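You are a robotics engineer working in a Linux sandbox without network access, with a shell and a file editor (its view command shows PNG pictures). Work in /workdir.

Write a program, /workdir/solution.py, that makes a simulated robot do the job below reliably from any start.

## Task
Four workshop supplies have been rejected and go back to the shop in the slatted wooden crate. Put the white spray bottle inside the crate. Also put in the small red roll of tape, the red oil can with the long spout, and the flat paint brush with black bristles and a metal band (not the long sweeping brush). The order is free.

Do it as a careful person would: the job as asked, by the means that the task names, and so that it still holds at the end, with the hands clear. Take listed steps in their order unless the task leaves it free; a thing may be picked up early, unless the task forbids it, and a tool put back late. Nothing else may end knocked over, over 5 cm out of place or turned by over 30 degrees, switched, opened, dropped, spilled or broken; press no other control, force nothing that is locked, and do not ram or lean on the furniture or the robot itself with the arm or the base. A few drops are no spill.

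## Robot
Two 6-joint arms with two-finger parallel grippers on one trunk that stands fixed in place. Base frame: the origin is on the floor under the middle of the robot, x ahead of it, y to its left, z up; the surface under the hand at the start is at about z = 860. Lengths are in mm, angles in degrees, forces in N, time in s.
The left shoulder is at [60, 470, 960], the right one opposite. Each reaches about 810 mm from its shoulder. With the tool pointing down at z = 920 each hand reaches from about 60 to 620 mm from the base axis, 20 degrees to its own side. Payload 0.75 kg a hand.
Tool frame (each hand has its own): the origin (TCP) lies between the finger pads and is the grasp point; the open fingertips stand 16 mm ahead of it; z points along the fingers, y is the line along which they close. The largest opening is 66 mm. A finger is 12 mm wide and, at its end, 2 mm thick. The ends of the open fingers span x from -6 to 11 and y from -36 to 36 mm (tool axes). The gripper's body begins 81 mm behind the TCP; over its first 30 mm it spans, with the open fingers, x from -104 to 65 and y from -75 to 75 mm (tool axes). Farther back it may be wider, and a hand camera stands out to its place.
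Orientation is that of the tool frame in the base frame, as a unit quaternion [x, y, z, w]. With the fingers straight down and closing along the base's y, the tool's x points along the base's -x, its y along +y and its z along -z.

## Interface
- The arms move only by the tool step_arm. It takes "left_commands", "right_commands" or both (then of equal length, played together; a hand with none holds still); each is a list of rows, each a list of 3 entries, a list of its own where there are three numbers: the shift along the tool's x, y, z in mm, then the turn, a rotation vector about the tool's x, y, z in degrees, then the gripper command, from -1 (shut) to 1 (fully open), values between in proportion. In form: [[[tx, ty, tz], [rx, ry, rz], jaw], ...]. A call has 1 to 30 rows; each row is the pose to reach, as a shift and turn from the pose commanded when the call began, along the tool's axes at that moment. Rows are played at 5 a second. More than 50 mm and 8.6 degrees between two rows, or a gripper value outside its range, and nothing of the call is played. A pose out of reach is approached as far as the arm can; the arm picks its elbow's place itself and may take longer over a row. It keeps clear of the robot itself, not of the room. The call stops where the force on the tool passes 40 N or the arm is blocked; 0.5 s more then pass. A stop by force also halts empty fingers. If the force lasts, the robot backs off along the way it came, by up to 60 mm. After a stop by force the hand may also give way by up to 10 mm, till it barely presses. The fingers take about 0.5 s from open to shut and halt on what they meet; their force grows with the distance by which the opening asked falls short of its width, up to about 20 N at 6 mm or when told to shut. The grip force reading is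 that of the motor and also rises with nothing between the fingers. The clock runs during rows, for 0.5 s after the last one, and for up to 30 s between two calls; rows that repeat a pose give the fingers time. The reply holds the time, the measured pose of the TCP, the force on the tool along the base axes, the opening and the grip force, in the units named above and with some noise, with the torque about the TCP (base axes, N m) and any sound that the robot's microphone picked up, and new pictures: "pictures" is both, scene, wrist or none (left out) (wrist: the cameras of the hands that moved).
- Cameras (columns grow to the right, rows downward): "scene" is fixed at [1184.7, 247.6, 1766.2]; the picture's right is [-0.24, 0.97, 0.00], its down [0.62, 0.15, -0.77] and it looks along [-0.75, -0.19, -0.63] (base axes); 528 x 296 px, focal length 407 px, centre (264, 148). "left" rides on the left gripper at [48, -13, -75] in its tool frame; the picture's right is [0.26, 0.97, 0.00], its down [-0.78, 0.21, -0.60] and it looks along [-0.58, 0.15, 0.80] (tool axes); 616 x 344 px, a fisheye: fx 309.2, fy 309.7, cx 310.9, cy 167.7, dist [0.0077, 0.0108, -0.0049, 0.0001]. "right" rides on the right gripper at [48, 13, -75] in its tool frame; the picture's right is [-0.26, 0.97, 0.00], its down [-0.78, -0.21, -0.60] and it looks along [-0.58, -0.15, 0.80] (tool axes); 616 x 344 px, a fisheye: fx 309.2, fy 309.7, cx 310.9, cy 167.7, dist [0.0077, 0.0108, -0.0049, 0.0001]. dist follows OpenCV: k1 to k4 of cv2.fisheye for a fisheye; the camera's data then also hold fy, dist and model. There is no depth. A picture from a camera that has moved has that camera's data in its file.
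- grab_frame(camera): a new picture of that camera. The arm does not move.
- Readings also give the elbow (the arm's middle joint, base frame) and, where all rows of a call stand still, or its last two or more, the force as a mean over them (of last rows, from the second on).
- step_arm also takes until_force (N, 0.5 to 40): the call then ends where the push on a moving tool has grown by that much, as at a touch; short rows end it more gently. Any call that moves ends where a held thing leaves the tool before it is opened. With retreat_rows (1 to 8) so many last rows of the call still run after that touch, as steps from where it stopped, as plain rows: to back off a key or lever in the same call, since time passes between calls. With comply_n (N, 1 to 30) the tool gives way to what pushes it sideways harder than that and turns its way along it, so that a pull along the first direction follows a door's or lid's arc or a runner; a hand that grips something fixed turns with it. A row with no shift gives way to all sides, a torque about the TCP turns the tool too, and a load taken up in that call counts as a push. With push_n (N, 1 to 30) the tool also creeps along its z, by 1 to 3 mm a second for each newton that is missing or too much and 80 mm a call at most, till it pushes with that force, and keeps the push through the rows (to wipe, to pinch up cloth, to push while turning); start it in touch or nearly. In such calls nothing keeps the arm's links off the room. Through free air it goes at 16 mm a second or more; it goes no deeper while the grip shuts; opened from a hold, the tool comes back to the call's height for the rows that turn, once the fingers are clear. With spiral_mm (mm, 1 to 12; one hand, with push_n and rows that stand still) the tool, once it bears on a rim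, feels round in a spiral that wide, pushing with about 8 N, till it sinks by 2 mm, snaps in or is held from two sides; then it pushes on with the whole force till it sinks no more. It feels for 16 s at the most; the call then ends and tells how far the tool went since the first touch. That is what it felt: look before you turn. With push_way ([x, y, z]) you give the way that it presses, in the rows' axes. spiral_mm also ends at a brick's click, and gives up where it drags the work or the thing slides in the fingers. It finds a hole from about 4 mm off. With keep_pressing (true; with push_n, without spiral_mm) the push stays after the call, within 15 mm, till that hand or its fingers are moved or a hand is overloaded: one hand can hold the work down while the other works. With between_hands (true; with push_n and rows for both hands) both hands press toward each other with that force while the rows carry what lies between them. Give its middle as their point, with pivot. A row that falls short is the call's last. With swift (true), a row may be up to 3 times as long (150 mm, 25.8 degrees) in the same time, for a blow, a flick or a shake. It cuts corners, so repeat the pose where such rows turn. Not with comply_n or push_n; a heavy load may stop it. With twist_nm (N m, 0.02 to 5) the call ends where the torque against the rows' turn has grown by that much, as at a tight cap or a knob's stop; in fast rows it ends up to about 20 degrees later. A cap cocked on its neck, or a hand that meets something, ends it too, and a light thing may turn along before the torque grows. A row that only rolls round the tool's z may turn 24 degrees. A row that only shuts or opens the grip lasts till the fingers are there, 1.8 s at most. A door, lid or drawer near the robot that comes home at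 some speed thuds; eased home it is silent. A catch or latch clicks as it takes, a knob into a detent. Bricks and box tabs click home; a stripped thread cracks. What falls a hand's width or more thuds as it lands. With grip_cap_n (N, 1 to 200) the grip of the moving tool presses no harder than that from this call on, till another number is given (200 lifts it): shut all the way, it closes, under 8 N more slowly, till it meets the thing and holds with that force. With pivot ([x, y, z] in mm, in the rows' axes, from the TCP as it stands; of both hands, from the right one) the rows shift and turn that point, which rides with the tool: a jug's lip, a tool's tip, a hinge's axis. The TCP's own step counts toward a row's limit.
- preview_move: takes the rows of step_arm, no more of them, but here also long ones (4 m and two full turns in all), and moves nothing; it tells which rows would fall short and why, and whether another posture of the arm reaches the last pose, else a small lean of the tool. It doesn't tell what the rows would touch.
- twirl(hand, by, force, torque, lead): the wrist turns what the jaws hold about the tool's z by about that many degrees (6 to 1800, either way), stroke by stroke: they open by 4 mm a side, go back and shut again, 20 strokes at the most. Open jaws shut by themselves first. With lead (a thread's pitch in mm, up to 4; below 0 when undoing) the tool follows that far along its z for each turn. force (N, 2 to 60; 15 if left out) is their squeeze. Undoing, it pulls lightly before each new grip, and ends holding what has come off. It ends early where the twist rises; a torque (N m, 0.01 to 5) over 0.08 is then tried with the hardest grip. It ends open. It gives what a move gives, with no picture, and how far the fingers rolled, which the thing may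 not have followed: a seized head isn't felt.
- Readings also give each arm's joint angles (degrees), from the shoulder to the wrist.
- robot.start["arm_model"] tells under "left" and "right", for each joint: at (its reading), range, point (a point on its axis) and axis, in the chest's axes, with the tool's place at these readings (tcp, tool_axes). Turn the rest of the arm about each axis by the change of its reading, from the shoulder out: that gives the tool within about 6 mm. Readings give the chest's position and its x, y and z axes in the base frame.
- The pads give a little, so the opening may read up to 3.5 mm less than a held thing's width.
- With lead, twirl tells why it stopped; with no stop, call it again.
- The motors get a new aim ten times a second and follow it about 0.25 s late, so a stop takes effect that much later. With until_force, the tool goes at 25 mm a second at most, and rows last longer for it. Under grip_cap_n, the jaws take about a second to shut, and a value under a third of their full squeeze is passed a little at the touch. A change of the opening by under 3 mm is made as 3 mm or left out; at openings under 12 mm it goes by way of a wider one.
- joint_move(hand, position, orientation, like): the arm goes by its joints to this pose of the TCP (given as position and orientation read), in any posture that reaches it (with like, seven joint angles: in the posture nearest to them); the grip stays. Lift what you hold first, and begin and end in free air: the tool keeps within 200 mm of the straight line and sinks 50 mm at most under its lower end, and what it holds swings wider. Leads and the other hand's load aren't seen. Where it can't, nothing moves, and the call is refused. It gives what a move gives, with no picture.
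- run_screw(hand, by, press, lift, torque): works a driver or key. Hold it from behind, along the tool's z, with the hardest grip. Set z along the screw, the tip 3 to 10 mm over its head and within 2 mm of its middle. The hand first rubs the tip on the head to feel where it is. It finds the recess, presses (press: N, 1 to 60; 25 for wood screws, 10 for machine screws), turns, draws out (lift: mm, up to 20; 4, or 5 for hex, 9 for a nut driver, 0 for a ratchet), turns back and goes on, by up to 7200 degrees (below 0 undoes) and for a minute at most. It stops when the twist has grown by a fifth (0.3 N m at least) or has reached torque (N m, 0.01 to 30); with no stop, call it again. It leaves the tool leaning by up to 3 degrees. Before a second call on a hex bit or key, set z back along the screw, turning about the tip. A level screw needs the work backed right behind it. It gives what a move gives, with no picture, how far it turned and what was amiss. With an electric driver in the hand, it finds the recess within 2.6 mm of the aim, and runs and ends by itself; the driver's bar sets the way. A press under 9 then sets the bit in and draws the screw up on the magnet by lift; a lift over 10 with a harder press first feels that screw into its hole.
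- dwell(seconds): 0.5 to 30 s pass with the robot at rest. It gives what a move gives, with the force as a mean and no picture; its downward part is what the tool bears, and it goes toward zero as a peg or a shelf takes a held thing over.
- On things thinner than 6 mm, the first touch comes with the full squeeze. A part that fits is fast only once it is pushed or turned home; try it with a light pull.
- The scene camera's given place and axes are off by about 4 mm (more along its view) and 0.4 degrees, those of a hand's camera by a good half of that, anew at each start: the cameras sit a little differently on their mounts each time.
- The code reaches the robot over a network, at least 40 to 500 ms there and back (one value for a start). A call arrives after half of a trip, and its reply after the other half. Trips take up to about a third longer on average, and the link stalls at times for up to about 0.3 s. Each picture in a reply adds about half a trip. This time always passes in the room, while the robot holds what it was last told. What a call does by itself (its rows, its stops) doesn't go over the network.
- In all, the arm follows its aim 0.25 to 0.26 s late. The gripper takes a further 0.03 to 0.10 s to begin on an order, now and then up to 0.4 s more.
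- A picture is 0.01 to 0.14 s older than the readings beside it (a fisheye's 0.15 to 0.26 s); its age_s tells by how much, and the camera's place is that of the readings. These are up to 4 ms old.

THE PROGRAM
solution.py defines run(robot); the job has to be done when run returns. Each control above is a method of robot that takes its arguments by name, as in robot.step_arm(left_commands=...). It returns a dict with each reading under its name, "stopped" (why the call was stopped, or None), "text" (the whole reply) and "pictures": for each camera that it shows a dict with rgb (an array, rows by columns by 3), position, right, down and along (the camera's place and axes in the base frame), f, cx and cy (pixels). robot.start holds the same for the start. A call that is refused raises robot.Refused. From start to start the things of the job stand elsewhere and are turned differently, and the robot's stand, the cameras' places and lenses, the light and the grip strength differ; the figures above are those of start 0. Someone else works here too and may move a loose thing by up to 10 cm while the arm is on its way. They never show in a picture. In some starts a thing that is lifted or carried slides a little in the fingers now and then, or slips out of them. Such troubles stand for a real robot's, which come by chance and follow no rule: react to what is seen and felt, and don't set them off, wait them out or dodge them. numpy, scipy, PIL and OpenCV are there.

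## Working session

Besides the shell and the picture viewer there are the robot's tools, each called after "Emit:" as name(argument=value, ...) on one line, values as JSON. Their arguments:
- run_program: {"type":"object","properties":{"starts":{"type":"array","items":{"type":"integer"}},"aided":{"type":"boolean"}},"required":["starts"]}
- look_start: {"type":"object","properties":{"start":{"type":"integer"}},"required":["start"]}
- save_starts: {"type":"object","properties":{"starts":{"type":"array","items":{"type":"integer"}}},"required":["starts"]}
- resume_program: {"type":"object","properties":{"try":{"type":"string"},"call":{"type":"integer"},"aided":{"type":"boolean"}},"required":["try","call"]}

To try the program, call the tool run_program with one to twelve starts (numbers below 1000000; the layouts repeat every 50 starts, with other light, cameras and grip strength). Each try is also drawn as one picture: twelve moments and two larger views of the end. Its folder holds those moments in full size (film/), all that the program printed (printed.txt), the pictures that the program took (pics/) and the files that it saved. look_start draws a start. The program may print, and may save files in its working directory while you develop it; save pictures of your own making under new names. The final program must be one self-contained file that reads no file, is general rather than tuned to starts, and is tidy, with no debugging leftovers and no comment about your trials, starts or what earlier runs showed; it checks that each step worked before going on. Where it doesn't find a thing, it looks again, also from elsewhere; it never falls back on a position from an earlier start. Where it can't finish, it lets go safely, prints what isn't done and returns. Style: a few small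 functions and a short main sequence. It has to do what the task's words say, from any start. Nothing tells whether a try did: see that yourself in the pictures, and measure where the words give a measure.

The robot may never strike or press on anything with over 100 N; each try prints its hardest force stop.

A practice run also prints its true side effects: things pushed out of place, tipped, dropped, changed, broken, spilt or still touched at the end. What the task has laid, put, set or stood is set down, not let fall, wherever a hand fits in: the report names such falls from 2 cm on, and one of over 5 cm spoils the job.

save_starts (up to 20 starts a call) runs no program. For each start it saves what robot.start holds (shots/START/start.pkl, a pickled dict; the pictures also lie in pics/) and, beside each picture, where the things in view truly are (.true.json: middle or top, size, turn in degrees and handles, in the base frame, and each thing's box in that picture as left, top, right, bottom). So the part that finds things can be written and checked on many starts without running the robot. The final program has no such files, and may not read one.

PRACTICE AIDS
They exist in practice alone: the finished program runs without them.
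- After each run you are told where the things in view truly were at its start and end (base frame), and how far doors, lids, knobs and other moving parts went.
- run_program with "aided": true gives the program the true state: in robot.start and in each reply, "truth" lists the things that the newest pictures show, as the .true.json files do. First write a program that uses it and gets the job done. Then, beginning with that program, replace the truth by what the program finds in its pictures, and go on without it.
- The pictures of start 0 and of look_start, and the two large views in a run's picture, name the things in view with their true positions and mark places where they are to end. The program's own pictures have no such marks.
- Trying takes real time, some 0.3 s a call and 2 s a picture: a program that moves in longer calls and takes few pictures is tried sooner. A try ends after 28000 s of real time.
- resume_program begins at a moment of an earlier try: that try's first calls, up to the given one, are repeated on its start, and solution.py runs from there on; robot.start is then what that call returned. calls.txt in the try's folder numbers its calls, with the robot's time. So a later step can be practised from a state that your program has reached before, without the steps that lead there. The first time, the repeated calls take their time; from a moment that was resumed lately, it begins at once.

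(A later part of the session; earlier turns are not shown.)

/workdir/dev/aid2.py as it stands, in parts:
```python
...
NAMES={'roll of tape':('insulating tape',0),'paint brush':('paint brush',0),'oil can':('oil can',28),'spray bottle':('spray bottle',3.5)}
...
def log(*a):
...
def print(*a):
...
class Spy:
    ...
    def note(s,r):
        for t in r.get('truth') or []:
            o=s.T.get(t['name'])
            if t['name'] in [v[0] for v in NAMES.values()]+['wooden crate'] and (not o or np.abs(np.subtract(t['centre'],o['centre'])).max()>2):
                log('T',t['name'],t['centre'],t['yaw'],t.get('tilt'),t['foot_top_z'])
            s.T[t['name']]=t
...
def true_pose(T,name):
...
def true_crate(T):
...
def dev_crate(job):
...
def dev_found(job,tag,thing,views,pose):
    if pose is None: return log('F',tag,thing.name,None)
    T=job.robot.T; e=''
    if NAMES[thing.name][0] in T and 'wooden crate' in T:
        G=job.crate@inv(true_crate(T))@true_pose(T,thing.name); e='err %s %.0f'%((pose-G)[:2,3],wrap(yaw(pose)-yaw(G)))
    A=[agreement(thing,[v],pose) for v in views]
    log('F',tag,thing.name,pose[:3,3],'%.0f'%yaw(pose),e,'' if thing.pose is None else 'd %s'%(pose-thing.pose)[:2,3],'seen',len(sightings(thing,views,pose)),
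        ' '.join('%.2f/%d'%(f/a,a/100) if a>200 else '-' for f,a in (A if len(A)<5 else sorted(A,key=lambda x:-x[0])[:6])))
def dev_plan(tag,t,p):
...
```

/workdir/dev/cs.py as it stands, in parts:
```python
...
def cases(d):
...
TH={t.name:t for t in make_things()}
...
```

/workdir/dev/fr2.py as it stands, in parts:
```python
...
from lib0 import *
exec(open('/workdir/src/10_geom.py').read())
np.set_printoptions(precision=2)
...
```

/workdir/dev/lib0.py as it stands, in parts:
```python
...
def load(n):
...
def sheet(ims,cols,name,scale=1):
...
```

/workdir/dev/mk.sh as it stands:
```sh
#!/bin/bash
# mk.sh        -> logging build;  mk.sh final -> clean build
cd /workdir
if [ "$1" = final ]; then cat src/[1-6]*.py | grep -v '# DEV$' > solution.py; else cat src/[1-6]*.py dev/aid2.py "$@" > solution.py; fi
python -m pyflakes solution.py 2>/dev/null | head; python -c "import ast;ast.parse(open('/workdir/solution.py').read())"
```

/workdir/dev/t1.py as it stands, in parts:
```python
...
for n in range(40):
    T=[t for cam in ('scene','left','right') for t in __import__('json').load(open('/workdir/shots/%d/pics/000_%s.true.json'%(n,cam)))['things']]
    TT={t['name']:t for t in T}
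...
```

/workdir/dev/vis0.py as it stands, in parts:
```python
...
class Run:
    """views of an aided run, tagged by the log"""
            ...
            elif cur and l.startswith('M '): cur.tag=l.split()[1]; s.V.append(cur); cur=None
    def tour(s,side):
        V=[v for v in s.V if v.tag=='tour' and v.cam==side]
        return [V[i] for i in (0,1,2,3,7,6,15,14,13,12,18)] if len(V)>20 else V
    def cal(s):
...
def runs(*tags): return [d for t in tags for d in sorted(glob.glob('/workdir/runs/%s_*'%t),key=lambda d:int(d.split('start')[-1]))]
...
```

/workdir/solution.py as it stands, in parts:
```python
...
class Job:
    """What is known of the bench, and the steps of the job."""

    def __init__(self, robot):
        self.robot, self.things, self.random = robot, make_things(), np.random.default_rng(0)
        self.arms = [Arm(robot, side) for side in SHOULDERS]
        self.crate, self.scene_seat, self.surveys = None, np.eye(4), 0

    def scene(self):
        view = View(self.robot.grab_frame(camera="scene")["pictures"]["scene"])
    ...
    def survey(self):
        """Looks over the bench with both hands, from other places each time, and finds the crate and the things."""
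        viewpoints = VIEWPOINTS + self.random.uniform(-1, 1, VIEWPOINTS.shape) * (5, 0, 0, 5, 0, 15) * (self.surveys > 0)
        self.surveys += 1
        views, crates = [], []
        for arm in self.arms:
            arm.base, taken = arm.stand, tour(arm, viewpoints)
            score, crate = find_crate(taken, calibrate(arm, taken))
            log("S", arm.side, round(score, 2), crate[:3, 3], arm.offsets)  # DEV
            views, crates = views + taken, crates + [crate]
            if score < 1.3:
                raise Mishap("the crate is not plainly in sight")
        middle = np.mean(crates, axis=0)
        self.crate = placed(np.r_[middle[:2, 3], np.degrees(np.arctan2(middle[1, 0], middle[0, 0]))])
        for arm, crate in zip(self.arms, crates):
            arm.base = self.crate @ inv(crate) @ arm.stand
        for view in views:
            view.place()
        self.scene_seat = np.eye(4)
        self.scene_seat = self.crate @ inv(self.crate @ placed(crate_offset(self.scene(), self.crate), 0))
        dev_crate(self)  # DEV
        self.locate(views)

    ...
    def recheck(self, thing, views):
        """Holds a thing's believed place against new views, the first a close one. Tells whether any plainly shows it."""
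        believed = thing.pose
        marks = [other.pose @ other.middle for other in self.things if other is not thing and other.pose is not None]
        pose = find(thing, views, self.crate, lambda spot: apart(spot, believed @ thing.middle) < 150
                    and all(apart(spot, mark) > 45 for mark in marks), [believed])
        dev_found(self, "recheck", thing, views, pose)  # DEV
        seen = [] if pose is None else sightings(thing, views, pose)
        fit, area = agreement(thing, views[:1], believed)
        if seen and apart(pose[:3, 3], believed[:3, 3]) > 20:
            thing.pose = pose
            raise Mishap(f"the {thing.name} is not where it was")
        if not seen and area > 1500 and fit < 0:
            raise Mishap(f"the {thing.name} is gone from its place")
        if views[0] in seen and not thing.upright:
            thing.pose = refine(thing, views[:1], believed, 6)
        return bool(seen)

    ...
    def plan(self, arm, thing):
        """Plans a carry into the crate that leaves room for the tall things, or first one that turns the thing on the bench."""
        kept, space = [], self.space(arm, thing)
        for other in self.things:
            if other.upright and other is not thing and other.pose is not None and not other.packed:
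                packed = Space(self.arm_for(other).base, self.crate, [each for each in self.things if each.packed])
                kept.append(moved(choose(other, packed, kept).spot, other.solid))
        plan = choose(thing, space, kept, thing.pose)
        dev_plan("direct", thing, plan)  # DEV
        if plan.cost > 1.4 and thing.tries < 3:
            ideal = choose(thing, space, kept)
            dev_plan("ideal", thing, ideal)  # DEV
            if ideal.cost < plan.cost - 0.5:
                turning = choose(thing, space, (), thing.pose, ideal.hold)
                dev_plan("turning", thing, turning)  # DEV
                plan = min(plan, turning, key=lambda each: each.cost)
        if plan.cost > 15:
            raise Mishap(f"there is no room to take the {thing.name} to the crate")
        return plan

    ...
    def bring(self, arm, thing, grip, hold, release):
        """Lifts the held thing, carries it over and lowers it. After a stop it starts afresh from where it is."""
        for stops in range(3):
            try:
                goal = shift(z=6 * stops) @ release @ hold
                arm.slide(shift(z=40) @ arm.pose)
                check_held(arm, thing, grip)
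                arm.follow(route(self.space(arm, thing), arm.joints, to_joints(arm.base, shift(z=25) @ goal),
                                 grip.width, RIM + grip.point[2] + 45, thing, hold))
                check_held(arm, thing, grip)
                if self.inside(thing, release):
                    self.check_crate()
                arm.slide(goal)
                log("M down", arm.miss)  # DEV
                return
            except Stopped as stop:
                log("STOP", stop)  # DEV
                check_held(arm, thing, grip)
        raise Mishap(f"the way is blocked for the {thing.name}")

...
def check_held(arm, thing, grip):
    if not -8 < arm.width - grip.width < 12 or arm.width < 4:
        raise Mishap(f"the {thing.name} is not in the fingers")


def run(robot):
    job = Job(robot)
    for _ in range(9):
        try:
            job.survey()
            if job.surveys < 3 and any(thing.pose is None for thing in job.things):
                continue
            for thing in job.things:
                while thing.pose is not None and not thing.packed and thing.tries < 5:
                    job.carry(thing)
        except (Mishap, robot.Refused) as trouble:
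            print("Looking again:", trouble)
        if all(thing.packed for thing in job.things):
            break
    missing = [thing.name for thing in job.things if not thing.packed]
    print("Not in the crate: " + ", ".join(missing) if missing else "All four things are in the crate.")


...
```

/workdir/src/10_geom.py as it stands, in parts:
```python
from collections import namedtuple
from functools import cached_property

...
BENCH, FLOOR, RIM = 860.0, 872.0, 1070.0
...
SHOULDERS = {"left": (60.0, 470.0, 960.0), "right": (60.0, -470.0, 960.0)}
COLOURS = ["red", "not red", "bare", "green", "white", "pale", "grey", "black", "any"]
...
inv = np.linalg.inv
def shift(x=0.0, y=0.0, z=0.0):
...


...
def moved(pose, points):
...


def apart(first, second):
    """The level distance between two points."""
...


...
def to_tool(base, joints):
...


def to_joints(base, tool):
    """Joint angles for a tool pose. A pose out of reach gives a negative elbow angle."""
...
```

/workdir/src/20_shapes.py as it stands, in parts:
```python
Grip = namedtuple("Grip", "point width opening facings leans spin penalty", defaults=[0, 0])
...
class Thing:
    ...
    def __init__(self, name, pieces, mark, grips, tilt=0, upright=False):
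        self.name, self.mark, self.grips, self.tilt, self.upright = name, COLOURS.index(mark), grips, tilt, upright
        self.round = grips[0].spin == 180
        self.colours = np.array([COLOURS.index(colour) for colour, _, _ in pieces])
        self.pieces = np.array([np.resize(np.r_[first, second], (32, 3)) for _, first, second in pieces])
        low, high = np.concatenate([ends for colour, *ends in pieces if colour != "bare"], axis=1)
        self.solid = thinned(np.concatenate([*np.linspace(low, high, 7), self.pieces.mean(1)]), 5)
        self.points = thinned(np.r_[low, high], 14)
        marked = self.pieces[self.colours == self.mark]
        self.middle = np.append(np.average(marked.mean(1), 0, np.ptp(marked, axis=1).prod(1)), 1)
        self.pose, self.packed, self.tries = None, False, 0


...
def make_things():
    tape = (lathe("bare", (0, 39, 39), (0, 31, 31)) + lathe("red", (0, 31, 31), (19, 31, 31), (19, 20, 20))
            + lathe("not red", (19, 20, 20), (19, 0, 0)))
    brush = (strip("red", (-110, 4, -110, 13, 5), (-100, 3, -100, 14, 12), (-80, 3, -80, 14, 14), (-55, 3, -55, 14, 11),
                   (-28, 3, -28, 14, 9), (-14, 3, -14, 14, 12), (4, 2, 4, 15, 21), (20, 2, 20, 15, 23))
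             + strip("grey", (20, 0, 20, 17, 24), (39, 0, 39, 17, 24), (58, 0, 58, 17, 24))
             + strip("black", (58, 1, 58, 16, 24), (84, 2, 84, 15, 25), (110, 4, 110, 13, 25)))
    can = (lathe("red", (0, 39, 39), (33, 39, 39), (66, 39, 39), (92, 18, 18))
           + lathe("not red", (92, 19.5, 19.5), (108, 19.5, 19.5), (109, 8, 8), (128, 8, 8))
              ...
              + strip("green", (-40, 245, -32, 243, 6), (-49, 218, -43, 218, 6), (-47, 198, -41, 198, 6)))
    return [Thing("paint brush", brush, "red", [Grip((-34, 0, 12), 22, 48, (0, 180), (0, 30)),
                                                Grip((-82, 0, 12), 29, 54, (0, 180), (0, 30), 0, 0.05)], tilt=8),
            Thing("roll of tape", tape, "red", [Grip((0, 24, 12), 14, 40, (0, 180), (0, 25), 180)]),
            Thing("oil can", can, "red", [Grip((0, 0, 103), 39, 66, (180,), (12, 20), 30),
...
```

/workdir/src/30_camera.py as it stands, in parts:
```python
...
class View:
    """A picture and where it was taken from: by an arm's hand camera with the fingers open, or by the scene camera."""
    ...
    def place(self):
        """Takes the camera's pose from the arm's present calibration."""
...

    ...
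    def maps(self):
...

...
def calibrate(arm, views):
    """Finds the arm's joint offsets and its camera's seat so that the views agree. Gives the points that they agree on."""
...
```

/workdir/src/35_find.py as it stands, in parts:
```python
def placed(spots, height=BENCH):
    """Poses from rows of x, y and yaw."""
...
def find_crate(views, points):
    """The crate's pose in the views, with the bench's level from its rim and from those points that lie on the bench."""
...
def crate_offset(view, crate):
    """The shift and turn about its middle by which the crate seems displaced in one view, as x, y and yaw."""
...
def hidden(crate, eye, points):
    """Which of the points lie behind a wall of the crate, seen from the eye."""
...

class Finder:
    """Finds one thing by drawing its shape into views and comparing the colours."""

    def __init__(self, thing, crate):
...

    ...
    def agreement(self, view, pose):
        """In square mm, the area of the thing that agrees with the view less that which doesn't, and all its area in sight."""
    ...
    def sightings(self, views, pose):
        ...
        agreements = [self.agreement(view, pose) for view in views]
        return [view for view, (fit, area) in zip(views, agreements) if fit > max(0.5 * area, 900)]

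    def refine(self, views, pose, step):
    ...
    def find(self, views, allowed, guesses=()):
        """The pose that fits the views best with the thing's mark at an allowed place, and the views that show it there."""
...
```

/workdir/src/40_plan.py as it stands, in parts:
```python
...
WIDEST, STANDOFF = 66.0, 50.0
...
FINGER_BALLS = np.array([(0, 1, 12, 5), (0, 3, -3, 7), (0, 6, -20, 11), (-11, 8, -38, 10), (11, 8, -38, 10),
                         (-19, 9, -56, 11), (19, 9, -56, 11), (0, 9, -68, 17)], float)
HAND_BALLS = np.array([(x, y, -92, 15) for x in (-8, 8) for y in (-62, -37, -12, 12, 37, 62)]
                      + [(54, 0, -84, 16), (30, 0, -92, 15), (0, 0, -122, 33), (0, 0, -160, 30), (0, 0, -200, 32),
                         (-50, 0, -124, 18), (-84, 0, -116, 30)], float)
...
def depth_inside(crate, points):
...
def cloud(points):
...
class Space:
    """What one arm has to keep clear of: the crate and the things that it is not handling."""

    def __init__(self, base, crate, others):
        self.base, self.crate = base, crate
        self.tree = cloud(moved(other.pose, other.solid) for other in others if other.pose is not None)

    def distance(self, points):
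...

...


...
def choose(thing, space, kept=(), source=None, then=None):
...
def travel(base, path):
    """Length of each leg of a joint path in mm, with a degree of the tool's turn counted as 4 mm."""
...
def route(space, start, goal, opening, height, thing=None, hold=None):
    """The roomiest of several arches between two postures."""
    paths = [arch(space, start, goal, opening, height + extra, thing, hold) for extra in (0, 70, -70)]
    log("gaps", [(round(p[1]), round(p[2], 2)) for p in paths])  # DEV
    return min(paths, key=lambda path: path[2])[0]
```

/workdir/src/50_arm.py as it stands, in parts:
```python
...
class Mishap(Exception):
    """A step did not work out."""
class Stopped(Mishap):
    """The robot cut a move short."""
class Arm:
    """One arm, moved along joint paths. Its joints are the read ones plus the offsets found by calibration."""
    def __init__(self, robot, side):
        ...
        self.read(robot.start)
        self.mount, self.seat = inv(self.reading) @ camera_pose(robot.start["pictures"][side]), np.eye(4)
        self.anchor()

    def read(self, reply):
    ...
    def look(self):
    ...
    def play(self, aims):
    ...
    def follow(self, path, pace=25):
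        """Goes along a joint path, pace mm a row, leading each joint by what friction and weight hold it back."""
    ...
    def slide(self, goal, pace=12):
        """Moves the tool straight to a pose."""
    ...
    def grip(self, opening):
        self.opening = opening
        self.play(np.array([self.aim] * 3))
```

View /workdir/view/a.png

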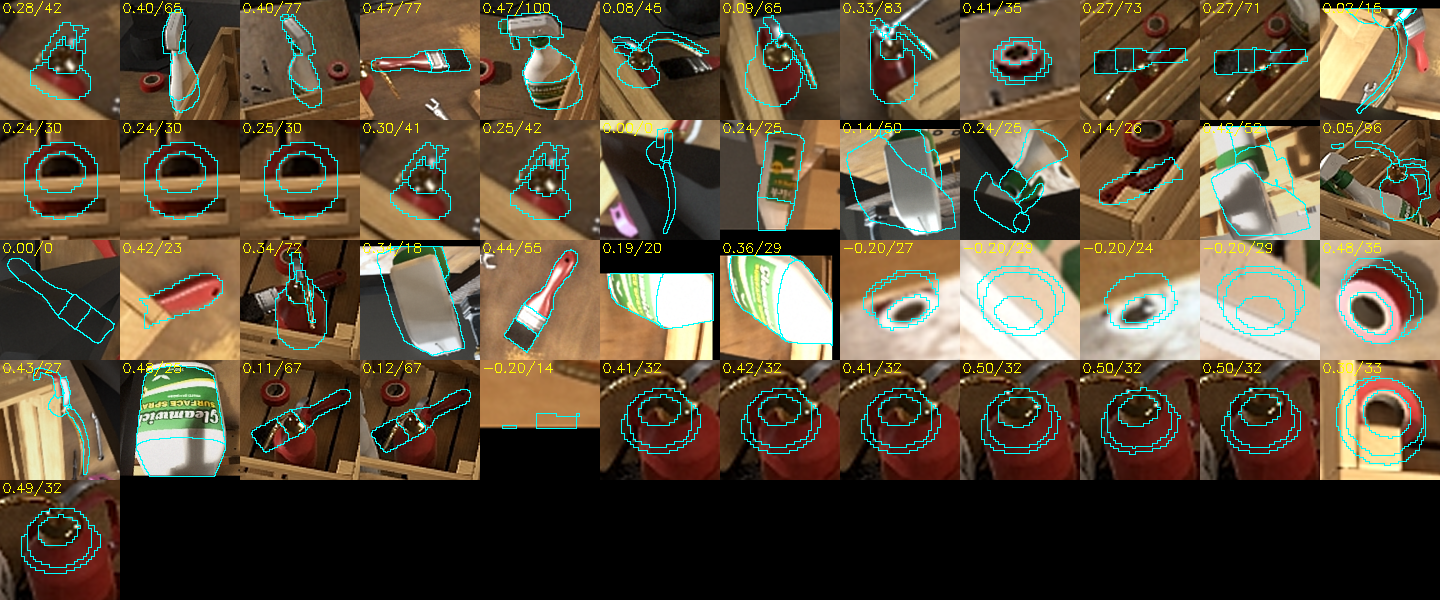

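```bash
cd /workdir && cat > src/60_job.py <<'E'


VIEWPOINTS = np.array([(0, -5, 68, 0, 117, 0), (37, -4, 68, 0, 116, 82), (6, -25, 72, 18, 104, 118),
                       (13, 24, 34, 0, 118, 105), (-52, 22, 24, 30, 116, 60), (-33, 22, 32, -10, 108, 30),
                       (-60, 12, 44, 10, 105, -30), (-52, 22, 24, -30, 116, -60), (-35, 11, 34, 10, 106, -133),
                       (-20, -4, 51, -30, 114, -111), (-21, -29, 86, -21, 105, -37)], float)
MIRROR = {"left": 1, "right": (-1, 1, 1, -1, 1, -1)}
HOME = VIEWPOINTS[0]
PATIENCE = 9


def tour(arm, viewpoints):
    """Takes a picture from each of these postures, high above the bench, and comes home."""
    views, arm.opening = [], WIDEST
    for joints in viewpoints:
        arm.follow(np.array([arm.joints, joints]), 30)
        views.append(arm.look())
    arm.follow(np.array([arm.joints, HOME]), 30)
    return views


def check_held(arm, thing, grip):
    if not max(4, grip.width - 8) < arm.width < grip.width + 12:
        raise Mishap(f"the {thing.name} is not in the fingers")


class Job:
    """What is known of the bench, and the steps of the job."""

    def __init__(self, robot):
        self.robot, self.things = robot, make_things()
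        self.arms = [Arm(robot, side) for side in SHOULDERS]
        self.crate, self.clutter, self.views, self.scene_seat = None, None, [], np.eye(4)
        self.random = np.random.default_rng(0)

    def waiting(self):
        return [thing for thing in self.things if not (thing.packed and thing.seen) and thing.tries < PATIENCE]

    def others(self, thing):
        return [other for other in self.things if other is not thing and other.pose is not None]

    def space(self, arm, without=None):
        return Space(arm.base, self.crate, [self.clutter] + [other.body() for other in self.others(without)])

    def arm_for(self, thing):
        return self.arms[int(thing.pose[1, 3] < self.crate[1, 3])]

    def scene(self):
        view = View(self.robot.grab_frame(camera="scene")["pictures"]["scene"])
        view.pose = self.scene_seat @ view.pose
        return view

    def go_home(self, arm):
        if self.crate is not None and np.abs(arm.joints - HOME).max() > 5:
            arm.follow(route(self.space(arm), arm.joints, HOME, arm.opening, RIM + 90))

    def survey(self):
        """Looks over the bench with both hands, from other places each time, and finds what is on it."""
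        for thing in self.waiting():
            thing.tries += 2 * (not thing.seen and bool(self.views))
        for arm in self.arms:
            self.go_home(arm)
        viewpoints = VIEWPOINTS + self.random.uniform(-1, 1, VIEWPOINTS.shape) * (5, 0, 0, 5, 0, 15) * bool(self.views)
        tours = [tour(arm, viewpoints * MIRROR[arm.side]) for arm in self.arms]
        self.views = sum(tours, [])
        self.align(tours)
        views = self.views + [self.scene()]
        for thing in sorted(self.things, key=lambda thing: -len(thing.solid)):
            self.locate(thing, views, np.inf)
        self.clutter = find_clutter(self.views, self.crate, [thing.body() for thing in self.others(None)])

    def align(self, tours):
        """Calibrates the arms, and moves their frames and the scene camera's so that all see the crate in one place."""
        crates = []
        for arm, views in zip(self.arms, tours):
            score, crate = find_crate(views, calibrate(arm, views))
            log("S", arm.side, round(score, 2), (arm.stand @ inv(arm.base) @ crate)[:3, 3], arm.offsets)  # DEV
            if score < 1.3:
                raise Mishap("the crate is not plainly in sight")
            crates.append(crate)
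        middle = np.mean(crates, axis=0)
        self.crate = placed(np.r_[middle[:2, 3], np.degrees(np.arctan2(middle[1, 0], middle[0, 0]))])
        for arm, crate in zip(self.arms, crates):
            arm.base = self.crate @ inv(crate) @ arm.base
        for view in self.views:
            view.place()
        offset = placed(crate_offset(self.scene(), self.crate), 0)
        self.scene_seat = self.crate @ inv(self.crate @ offset) @ self.scene_seat
        dev_crate(self)  # DEV

    def search(self, thing, views, reach):
        """Looks for a thing within reach of its believed place, passing over patches that belong to the others."""
        marks = [other.pose @ other.middle for other in self.others(thing)]
        guesses = [] if thing.pose is None else [thing.pose]

        def allowed(spot):
            return (100 < spot[0] < 690 and all(apart(spot, mark) > 42 for mark in marks)
                    and all(apart(spot, guess @ thing.middle) < reach for guess in guesses))

        return Finder(thing, self.crate).find(views, allowed, guesses)

    def locate(self, thing, views, reach):
        """Takes the thing's place from these views, if at least two of them show it."""
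        pose, sightings = self.search(thing, views, reach)
        dev_found(self, "locate", thing, views, pose)  # DEV
        if len(sightings) > 1:
            thing.pose, thing.packed = pose, depth_inside(self.crate, pose[:3, 3]) > 0
        thing.seen = len(sightings) > 1 or thing.seen and thing.packed

    def watch(self, arm, thing):
        """Checks on the way to a thing that it is still there, and takes a flat thing's exact place."""
        finder, views = Finder(thing, self.crate), [arm.look(), self.scene()]
        pose, sightings = self.search(thing, views, 150)
        dev_found(self, "watch", thing, views, pose)  # DEV
        fit, area = finder.agreement(views[0], thing.pose)
        if sightings and apart(pose[:3, 3], thing.pose[:3, 3]) > 12 and finder.fit(views, thing.pose) < 0.6 * finder.fit(views, pose):
            thing.pose = pose
            raise Mishap(f"the {thing.name} has been moved")
        if not sightings and area > 1500 and fit < 0:
            raise Mishap(f"the {thing.name} is gone from its place")
        if not thing.upright and fit > max(0.3 * area, 800):
            thing.pose = finder.refine(views[:1], thing.pose, 6)

    def watch_crate(self):
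        offset = crate_offset(self.scene(), self.crate)
        log("C", offset, crate_offset.info.round(2).tolist())  # DEV
        if np.hypot(*offset[:2]) > 20:
            for thing in self.things:
                thing.seen = False
            raise Mishap("the crate has been moved")

    def plan(self, arm, thing):
        """Plans a carry into the crate that leaves room for the tall things, or first one that turns the thing on the bench."""
        kept, packed = [], [other.body() for other in self.others(thing) if other.packed]
        for other in self.others(thing):
            if other.upright and not other.packed:
                kept.append(moved(choose(other, Space(self.arm_for(other).base, self.crate, packed), kept).spot, other.solid))
        space = self.space(arm, thing)
        plan = choose(thing, space, kept, thing.pose)
        dev_plan("direct", thing, plan)  # DEV
        if plan.cost > 1.4 and thing.tries < PATIENCE - 3:
            ideal = choose(thing, space, kept)
            dev_plan("ideal", thing, ideal)  # DEV
            if ideal.cost < plan.cost - 0.5:
                turning = choose(thing, space, (), thing.pose, ideal.hold)
                dev_plan("turning", thing, turning)  # DEV
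                plan = min(plan, turning, key=lambda each: each.cost)
        if plan.cost > 20:
            raise Mishap(f"there is no room to take the {thing.name} to the crate")
        return plan

    def take(self, arm, thing, plan):
        """Goes to the thing, looking twice on the way, and grips it. Gives the hold that it has got."""
        goal = to_joints(arm.base, thing.pose @ plan.hold @ shift(z=-STANDOFF))
        path = route(self.space(arm), arm.joints, goal, WIDEST, RIM + 90)
        halt = np.searchsorted(np.cumsum(travel(arm.base, path)), travel(arm.base, path).sum() - 110)
        for part in (path[:halt + 1], path[halt:]):
            if len(part) > 1:
                arm.follow(part)
                self.watch(arm, thing)
        arm.opening = plan.grip.opening
        arm.slide(thing.pose @ plan.hold @ shift(z=-15))
        arm.slide(thing.pose @ plan.hold)
        log("M at", arm.miss)  # DEV
        arm.grip(0)
        check_held(arm, thing, plan.grip)
        arm.load = float(thing.upright)
        return inv(thing.pose) @ arm.pose

    def bring(self, arm, thing, grip, hold, release):
        """Lifts the held thing, carries it over and lowers it. After a stop it starts afresh from where it is."""
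        for stops in range(3):
            try:
                goal = shift(z=6 * stops) @ release @ hold
                arm.slide(shift(z=40) @ arm.pose)
                check_held(arm, thing, grip)
                arm.follow(route(self.space(arm, thing), arm.joints, to_joints(arm.base, shift(z=25) @ goal),
                                 grip.width, RIM + grip.point[2] + 45, thing, hold))
                check_held(arm, thing, grip)
                arm.slide(goal)
                log("M down", arm.miss)  # DEV
                return
            except Stopped as stop:
                log("STOP", stop)  # DEV
                check_held(arm, thing, grip)
        raise Mishap(f"the way is blocked for the {thing.name}")

    def transfer(self, arm, thing, plan):
        """Takes a thing and lowers it onto the planned spot. One that cannot get there is put back."""
        hold = self.take(arm, thing, plan)
        try:
            self.watch_crate()
            self.bring(arm, thing, plan.grip, hold, plan.release)
        except Mishap:
            check_held(arm, thing, plan.grip)
            self.bring(arm, thing, plan.grip, hold, thing.pose)
            raise
        thing.pose, thing.packed = plan.spot, depth_inside(self.crate, plan.spot[:3, 3]) > 0

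    def withdraw(self, arm, thing, grip):
        """Lets go, backs out and looks where the thing is now, from the postures that show its place best."""
        arm.load = 0.0
        arm.grip(max(arm.opening, min(grip.width + 20, WIDEST)))
        arm.slide(shift(z=45) @ arm.pose)
        arm.grip(WIDEST)
        views = [arm.look()]
        self.go_home(arm)
        known = [view for view in self.views if view.arm is arm]
        best = sorted(known, key=lambda view: Finder(thing, self.crate).agreement(view, thing.pose)[1])[-3:]
        views += tour(arm, [view.joints + arm.offsets for view in known if view in best])
        self.locate(thing, views + [self.scene()], 150)

    def carry(self, thing):
        thing.tries, thing.seen = thing.tries + 1, False
        arm = self.arm_for(thing)
        plan = self.plan(arm, thing)
        try:
            self.transfer(arm, thing, plan)
        finally:
            self.withdraw(arm, thing, plan.grip)


def run(robot):
    job = Job(robot)
    while job.waiting():
        try:
            if all(thing.seen for thing in job.waiting()):
                job.carry(job.waiting()[0])
            else:
                job.survey()
        except (Mishap, robot.Refused) as trouble:
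            print("Setback:", trouble)
    for thing in job.things:
        state = "in the crate" if thing.seen else "set down in the crate, but could not be seen there"
        print(f"The {thing.name} is {state if thing.packed else 'NOT in the crate'}.")
E
python - <<'E'
def sub(f,a,b):
    s=open(f).read(); assert s.count(a)==1,(f,a,s.count(a)); open(f,'w').write(s.replace(a,b))
sub('src/20_shapes.py','''        self.pose, self.packed, self.tries = None, False, 0
''','''        self.pose, self.seen, self.packed, self.tries = None, False, False, 0

    def body(self):
        return moved(self.pose, self.solid)
''')
sub('src/20_shapes.py','Grip((-34, 0, 12)','Grip((-34, 0, 14)')
sub('src/20_shapes.py','Grip((-82, 0, 12)','Grip((-82, 0, 14)')
sub('src/20_shapes.py','Grip((0, 24, 12)','Grip((0, 24, 15)')
sub('src/35_find.py','max(0.5 * area, 900)','max(0.45 * area, 900)')
sub('src/40_plan.py','''the crate and the things that it is not handling."""

    def __init__(self, base, crate, others):
        self.base, self.crate = base, crate
        self.tree = cloud(moved(other.pose, other.solid) for other in others if other.pose is not None)
''','''the crate, and other bodies given as points."""

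    def __init__(self, base, crate, bodies):
        self.base, self.crate, self.tree = base, crate, cloud(bodies)
''')
sub('src/50_arm.py','''        self.opening = opening
        self.play(np.array([self.aim] * 3))
''','''        """Opens or shuts the fingers. Where they catch on what lies below, it tries again a little higher."""
        self.opening, aim = opening, self.aim
        for rise in (0, 2, 4):
            with suppress(Stopped):
                return self.play(np.array([shift(z=rise) @ aim] * 3))
        raise Stopped("the fingers are blocked")
''')
sub('src/10_geom.py','from functools','from contextlib import suppress\nfrom functools')
sub('src/35_find.py','class Finder:','''def find_clutter(views, crate, bodies):
    """Points just above the bench that look like dark or bright metal from all sides and belong to none of the bodies."""
    points = np.mgrid[230:700:5, -750:750:5, BENCH + 7:BENCH + 60:16].reshape(3, -1).T
    points = points[(depth_inside(crate, points) < -20) & (cloud(bodies).query(points, distance_upper_bound=20)[0] > 20)]
    votes, voters = np.zeros((2, len(points)))
    for view in views:
        pixels = view.pixels(points).T[::-1]
        metal = np.maximum(view.maps[COLOURS.index("grey")], view.maps[COLOURS.index("black")]).astype(float)
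        sees = map_coordinates(view.clear, pixels, order=0) * ~hidden(crate, view.pose[:3, 3], points)
        votes += sees * map_coordinates(metal, pixels, order=1)
        voters += sees
    return points[(voters > 2) & (votes > 0.5 * voters)]


class Finder:''')
sub('dev/aid2.py','''    A=[agreement(thing,[v],pose) for v in views]''','''    F=Finder(thing,job.crate); A=[F.agreement(v,pose) for v in views]''')
sub('dev/aid2.py',"len(sightings(thing,views,pose)),","len(F.sightings(views,pose)),'' if thing.pose is None or tag!='watch' else 'rel %.2f'%(F.fit(views,thing.pose)/(F.fit(views,pose)+1e-9)),")
sub('src/40_plan.py','[(round(p[1]), round(p[2], 2)) for p in paths]','[round(p[1]) for p in paths]')
E
cd dev && cat > t3.py <<'E'
from cs import *
ims=[]
def top(views,crate,true,T,lab):
    t0=time.time(); X=find_clutter(views,crate,[moved(P,TH[n].solid) for n,P in true.items()]); print(lab,len(X),'%.1fs'%(time.time()-t0))
    im=np.full((260,750,3),255,np.uint8); f=lambda p:(int((750-p[1])/2),int((720-p[0])/2))
    for n,P in true.items():
        for p in moved(P,TH[n].solid): cv2.circle(im,f(p),0,(0,180,0))
    for p in X[np.argsort(X[:,2])]: cv2.circle(im,f(p),1,(0,0,255) if p[2]<870 else (255,160,0) if p[2]<890 else (255,0,0),-1)
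    for t in T:
        if t['name'] not in [v[0] for v in NAMES.values()]: cv2.circle(im,f(t['centre']),7 if t['foot_top_z'][1]>900 else 4,(0,0,0))
    cv2.polylines(im,[np.array([f(p) for p in moved(crate,np.array([(200,150,0),(200,-150,0),(-200,-150,0),(-200,150,0)]))])],True,(120,80,0)); cv2.putText(im,lab,(2,255),0,.5,(0,0,0)); ims.append(im)
import json
def allT(n): return [t for cam in ('scene','left','right') for t in json.load(open('/workdir/shots/%d/pics/000_%s.true.json'%(n,cam)))['things']]
for d in runs('009'):
    R=Run(d).cal(); V=R.tour('left')+R.tour('right'); T=V[-1].T; top(V,true_crate(T),{n:true_pose(T,n) for n in NAMES},allT(R.n),str(R.n))
for d in runs('010'):
    c=cases(d)[0]; n=int(d.split('start')[-1]); top(c['views'],c['crate'],c['true'],allT(n),str(n))
sheet(ims,2,'a')
b=shift(*SHOULDERS['left']); exec(open('../src/60_job.py').read().split('def tour')[0])
finger = FINGER_BALLS + (0, 33, 0, 0); hand = np.r_[finger, finger * (1, -1, 1, 1), HAND_BALLS]
print(np.array([[(moved(to_tool(b,np.linspace(a,c,20)),hand[:,:3])[...,2]-hand[:,3]).min() for a in VIEWPOINTS] for c in VIEWPOINTS]).min())
E
OMP_NUM_THREADS=1 python t3.py
```

```text
3 12082 1.4s
6 7415 1.4sTraceback (most recent call last):
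  File "/workdir/dev/t3.py", line 15, in <module>
    R=Run(d).cal(); V=R.tour('left')+R.tour('right'); T=V[-1].T; top(V,true_crate(T),{n:true_pose(T,n) for n in NAMES},allT(R.n),str(R.n))
                                                                 ~~~^^^^^^^^^^^^^^^^^^^^^^^^^^^^^^^^^^^^^^^^^^^^^^^^^^^^^^^^^^^^^^^^^^^^^^
  File "/workdir/dev/t3.py", line 10, in top
    if t['name'] not in [v[0] for v in NAMES.values()]: cv2.circle(im,f(t['centre']),7 if t['foot_top_z'][1]>900 else 4,(0,0,0))
                                                                                          ~^^^^^^^^^^^^^^
KeyError: 'foot_top_z'
```

View /workdir/view/a.png

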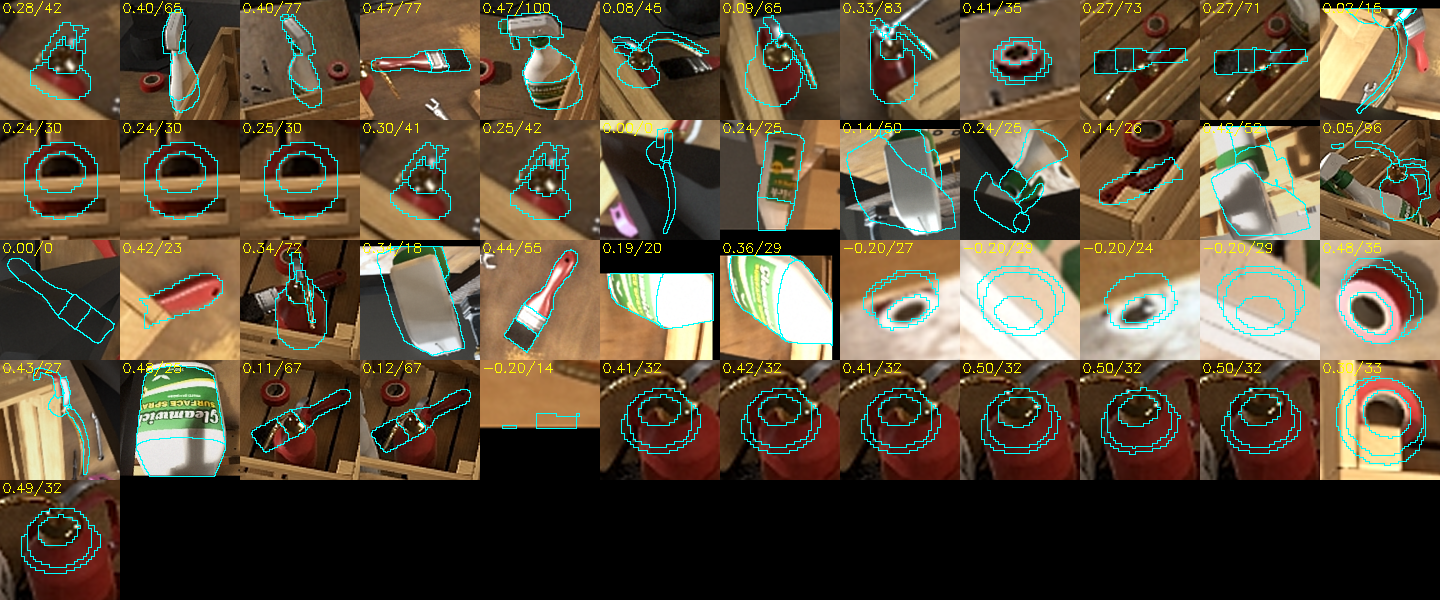

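```bash
cd /workdir/dev && sed -i "s/t\['foot_top_z'\]\[1\]>900/t.get('foot_top_z',(0,0))[1]>900/" t3.py && OMP_NUM_THREADS=1 python t3.py
```

```text
3 12082 1.4s
6 7415 1.4s
9 5158 1.4s
17 5473 1.3s
11 5172 1.4s
25 6189 1.4s
1179.6548504033801
```

View /workdir/view/a.png

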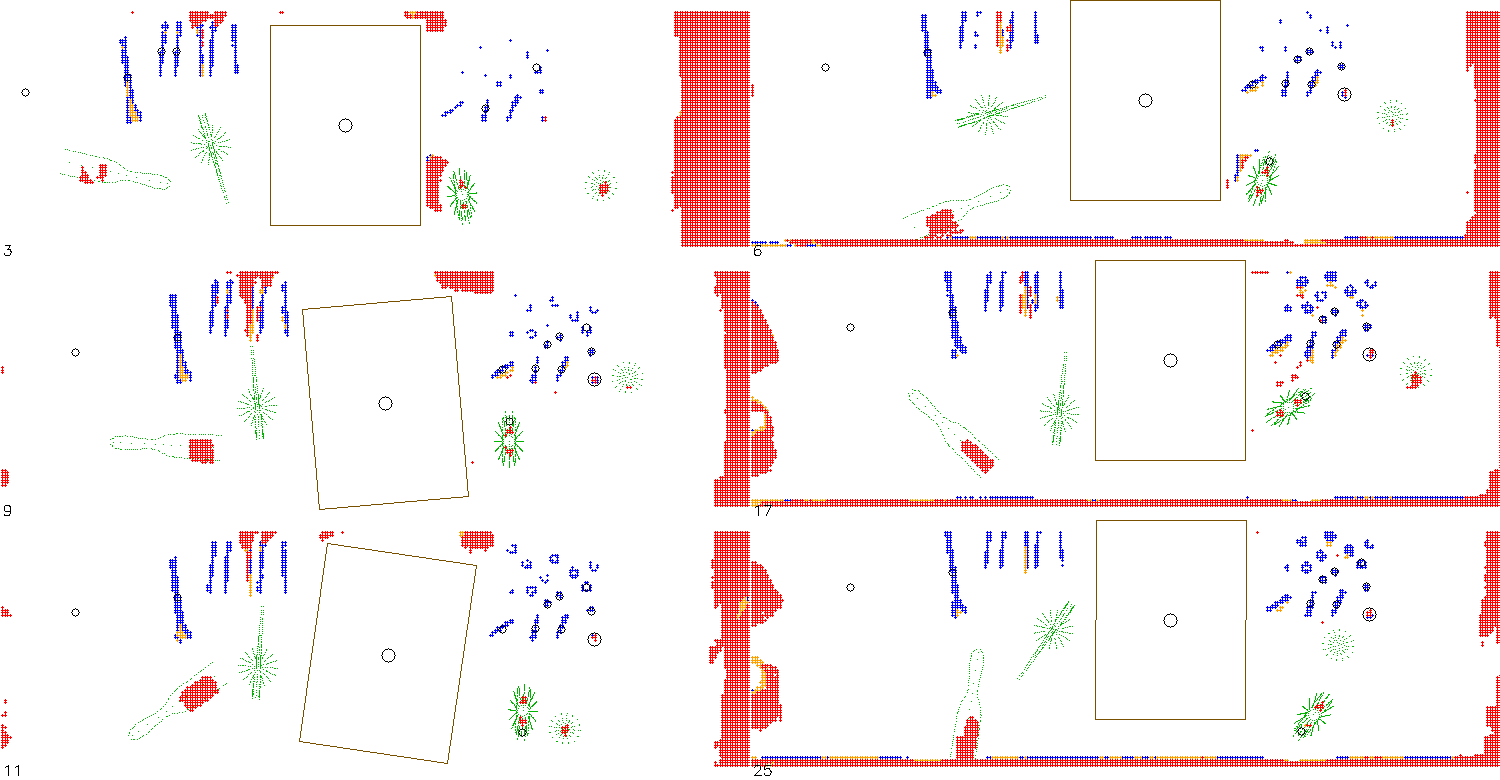

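```bash
cd /workdir && python - <<'E'
s=open('src/35_find.py').read()
a=s.index('def find_clutter'); b=s.index('class Finder')
s=s[:a]+'''def find_clutter(views, crate, bodies):
    """Points just above the bench that look grey or black from all sides: small parts, and the floor beyond the edge."""
    grid = np.moveaxis(np.mgrid[130:700:5, -750:750:5, BENCH + 7:BENCH + 60:16], 0, -1)
    points, votes, voters = grid.reshape(-1, 3), 0, 0
    for view in views:
        pixels = view.pixels(points).T[::-1]
        grey = np.maximum(view.maps[COLOURS.index("grey")], view.maps[COLOURS.index("black")]).astype(float)
        sees = map_coordinates(view.clear, pixels, order=0) * ~hidden(crate, view.pose[:3, 3], points)
        votes, voters = votes + sees * map_coordinates(grey, pixels, order=1), voters + sees
    filled = ((voters > 2) & (votes > 0.5 * voters)).reshape(grid.shape[:3])
    wide = cv2.dilate(cv2.erode(np.uint8(filled.any(2)), np.ones((5, 5))), np.ones((11, 11)))
    filled[wide > 0, 1:] = False
    points = grid[filled]
    beside = cloud(body * (1, 1, 0) for body in bodies).query(points * (1, 1, 0))[0]
    return points[(beside > 16) & (depth_inside(crate, points) < -20)]


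'''+s[b:]
open('src/35_find.py','w').write(s)
E
cd dev && sed -i 's/np.full((260,750,3)/np.full((300,750,3)/; s/(2,255),0,.5/(2,20),0,.5/' t3.py && OMP_NUM_THREADS=1 python t3.py; cd ..; dev/mk.sh
```

```text
3 6771 1.9s
6 7272 1.9s
9 4666 1.8s
17 7161 1.8s
11 5715 1.8s
25 7540 1.8s
1179.6548504033801
```

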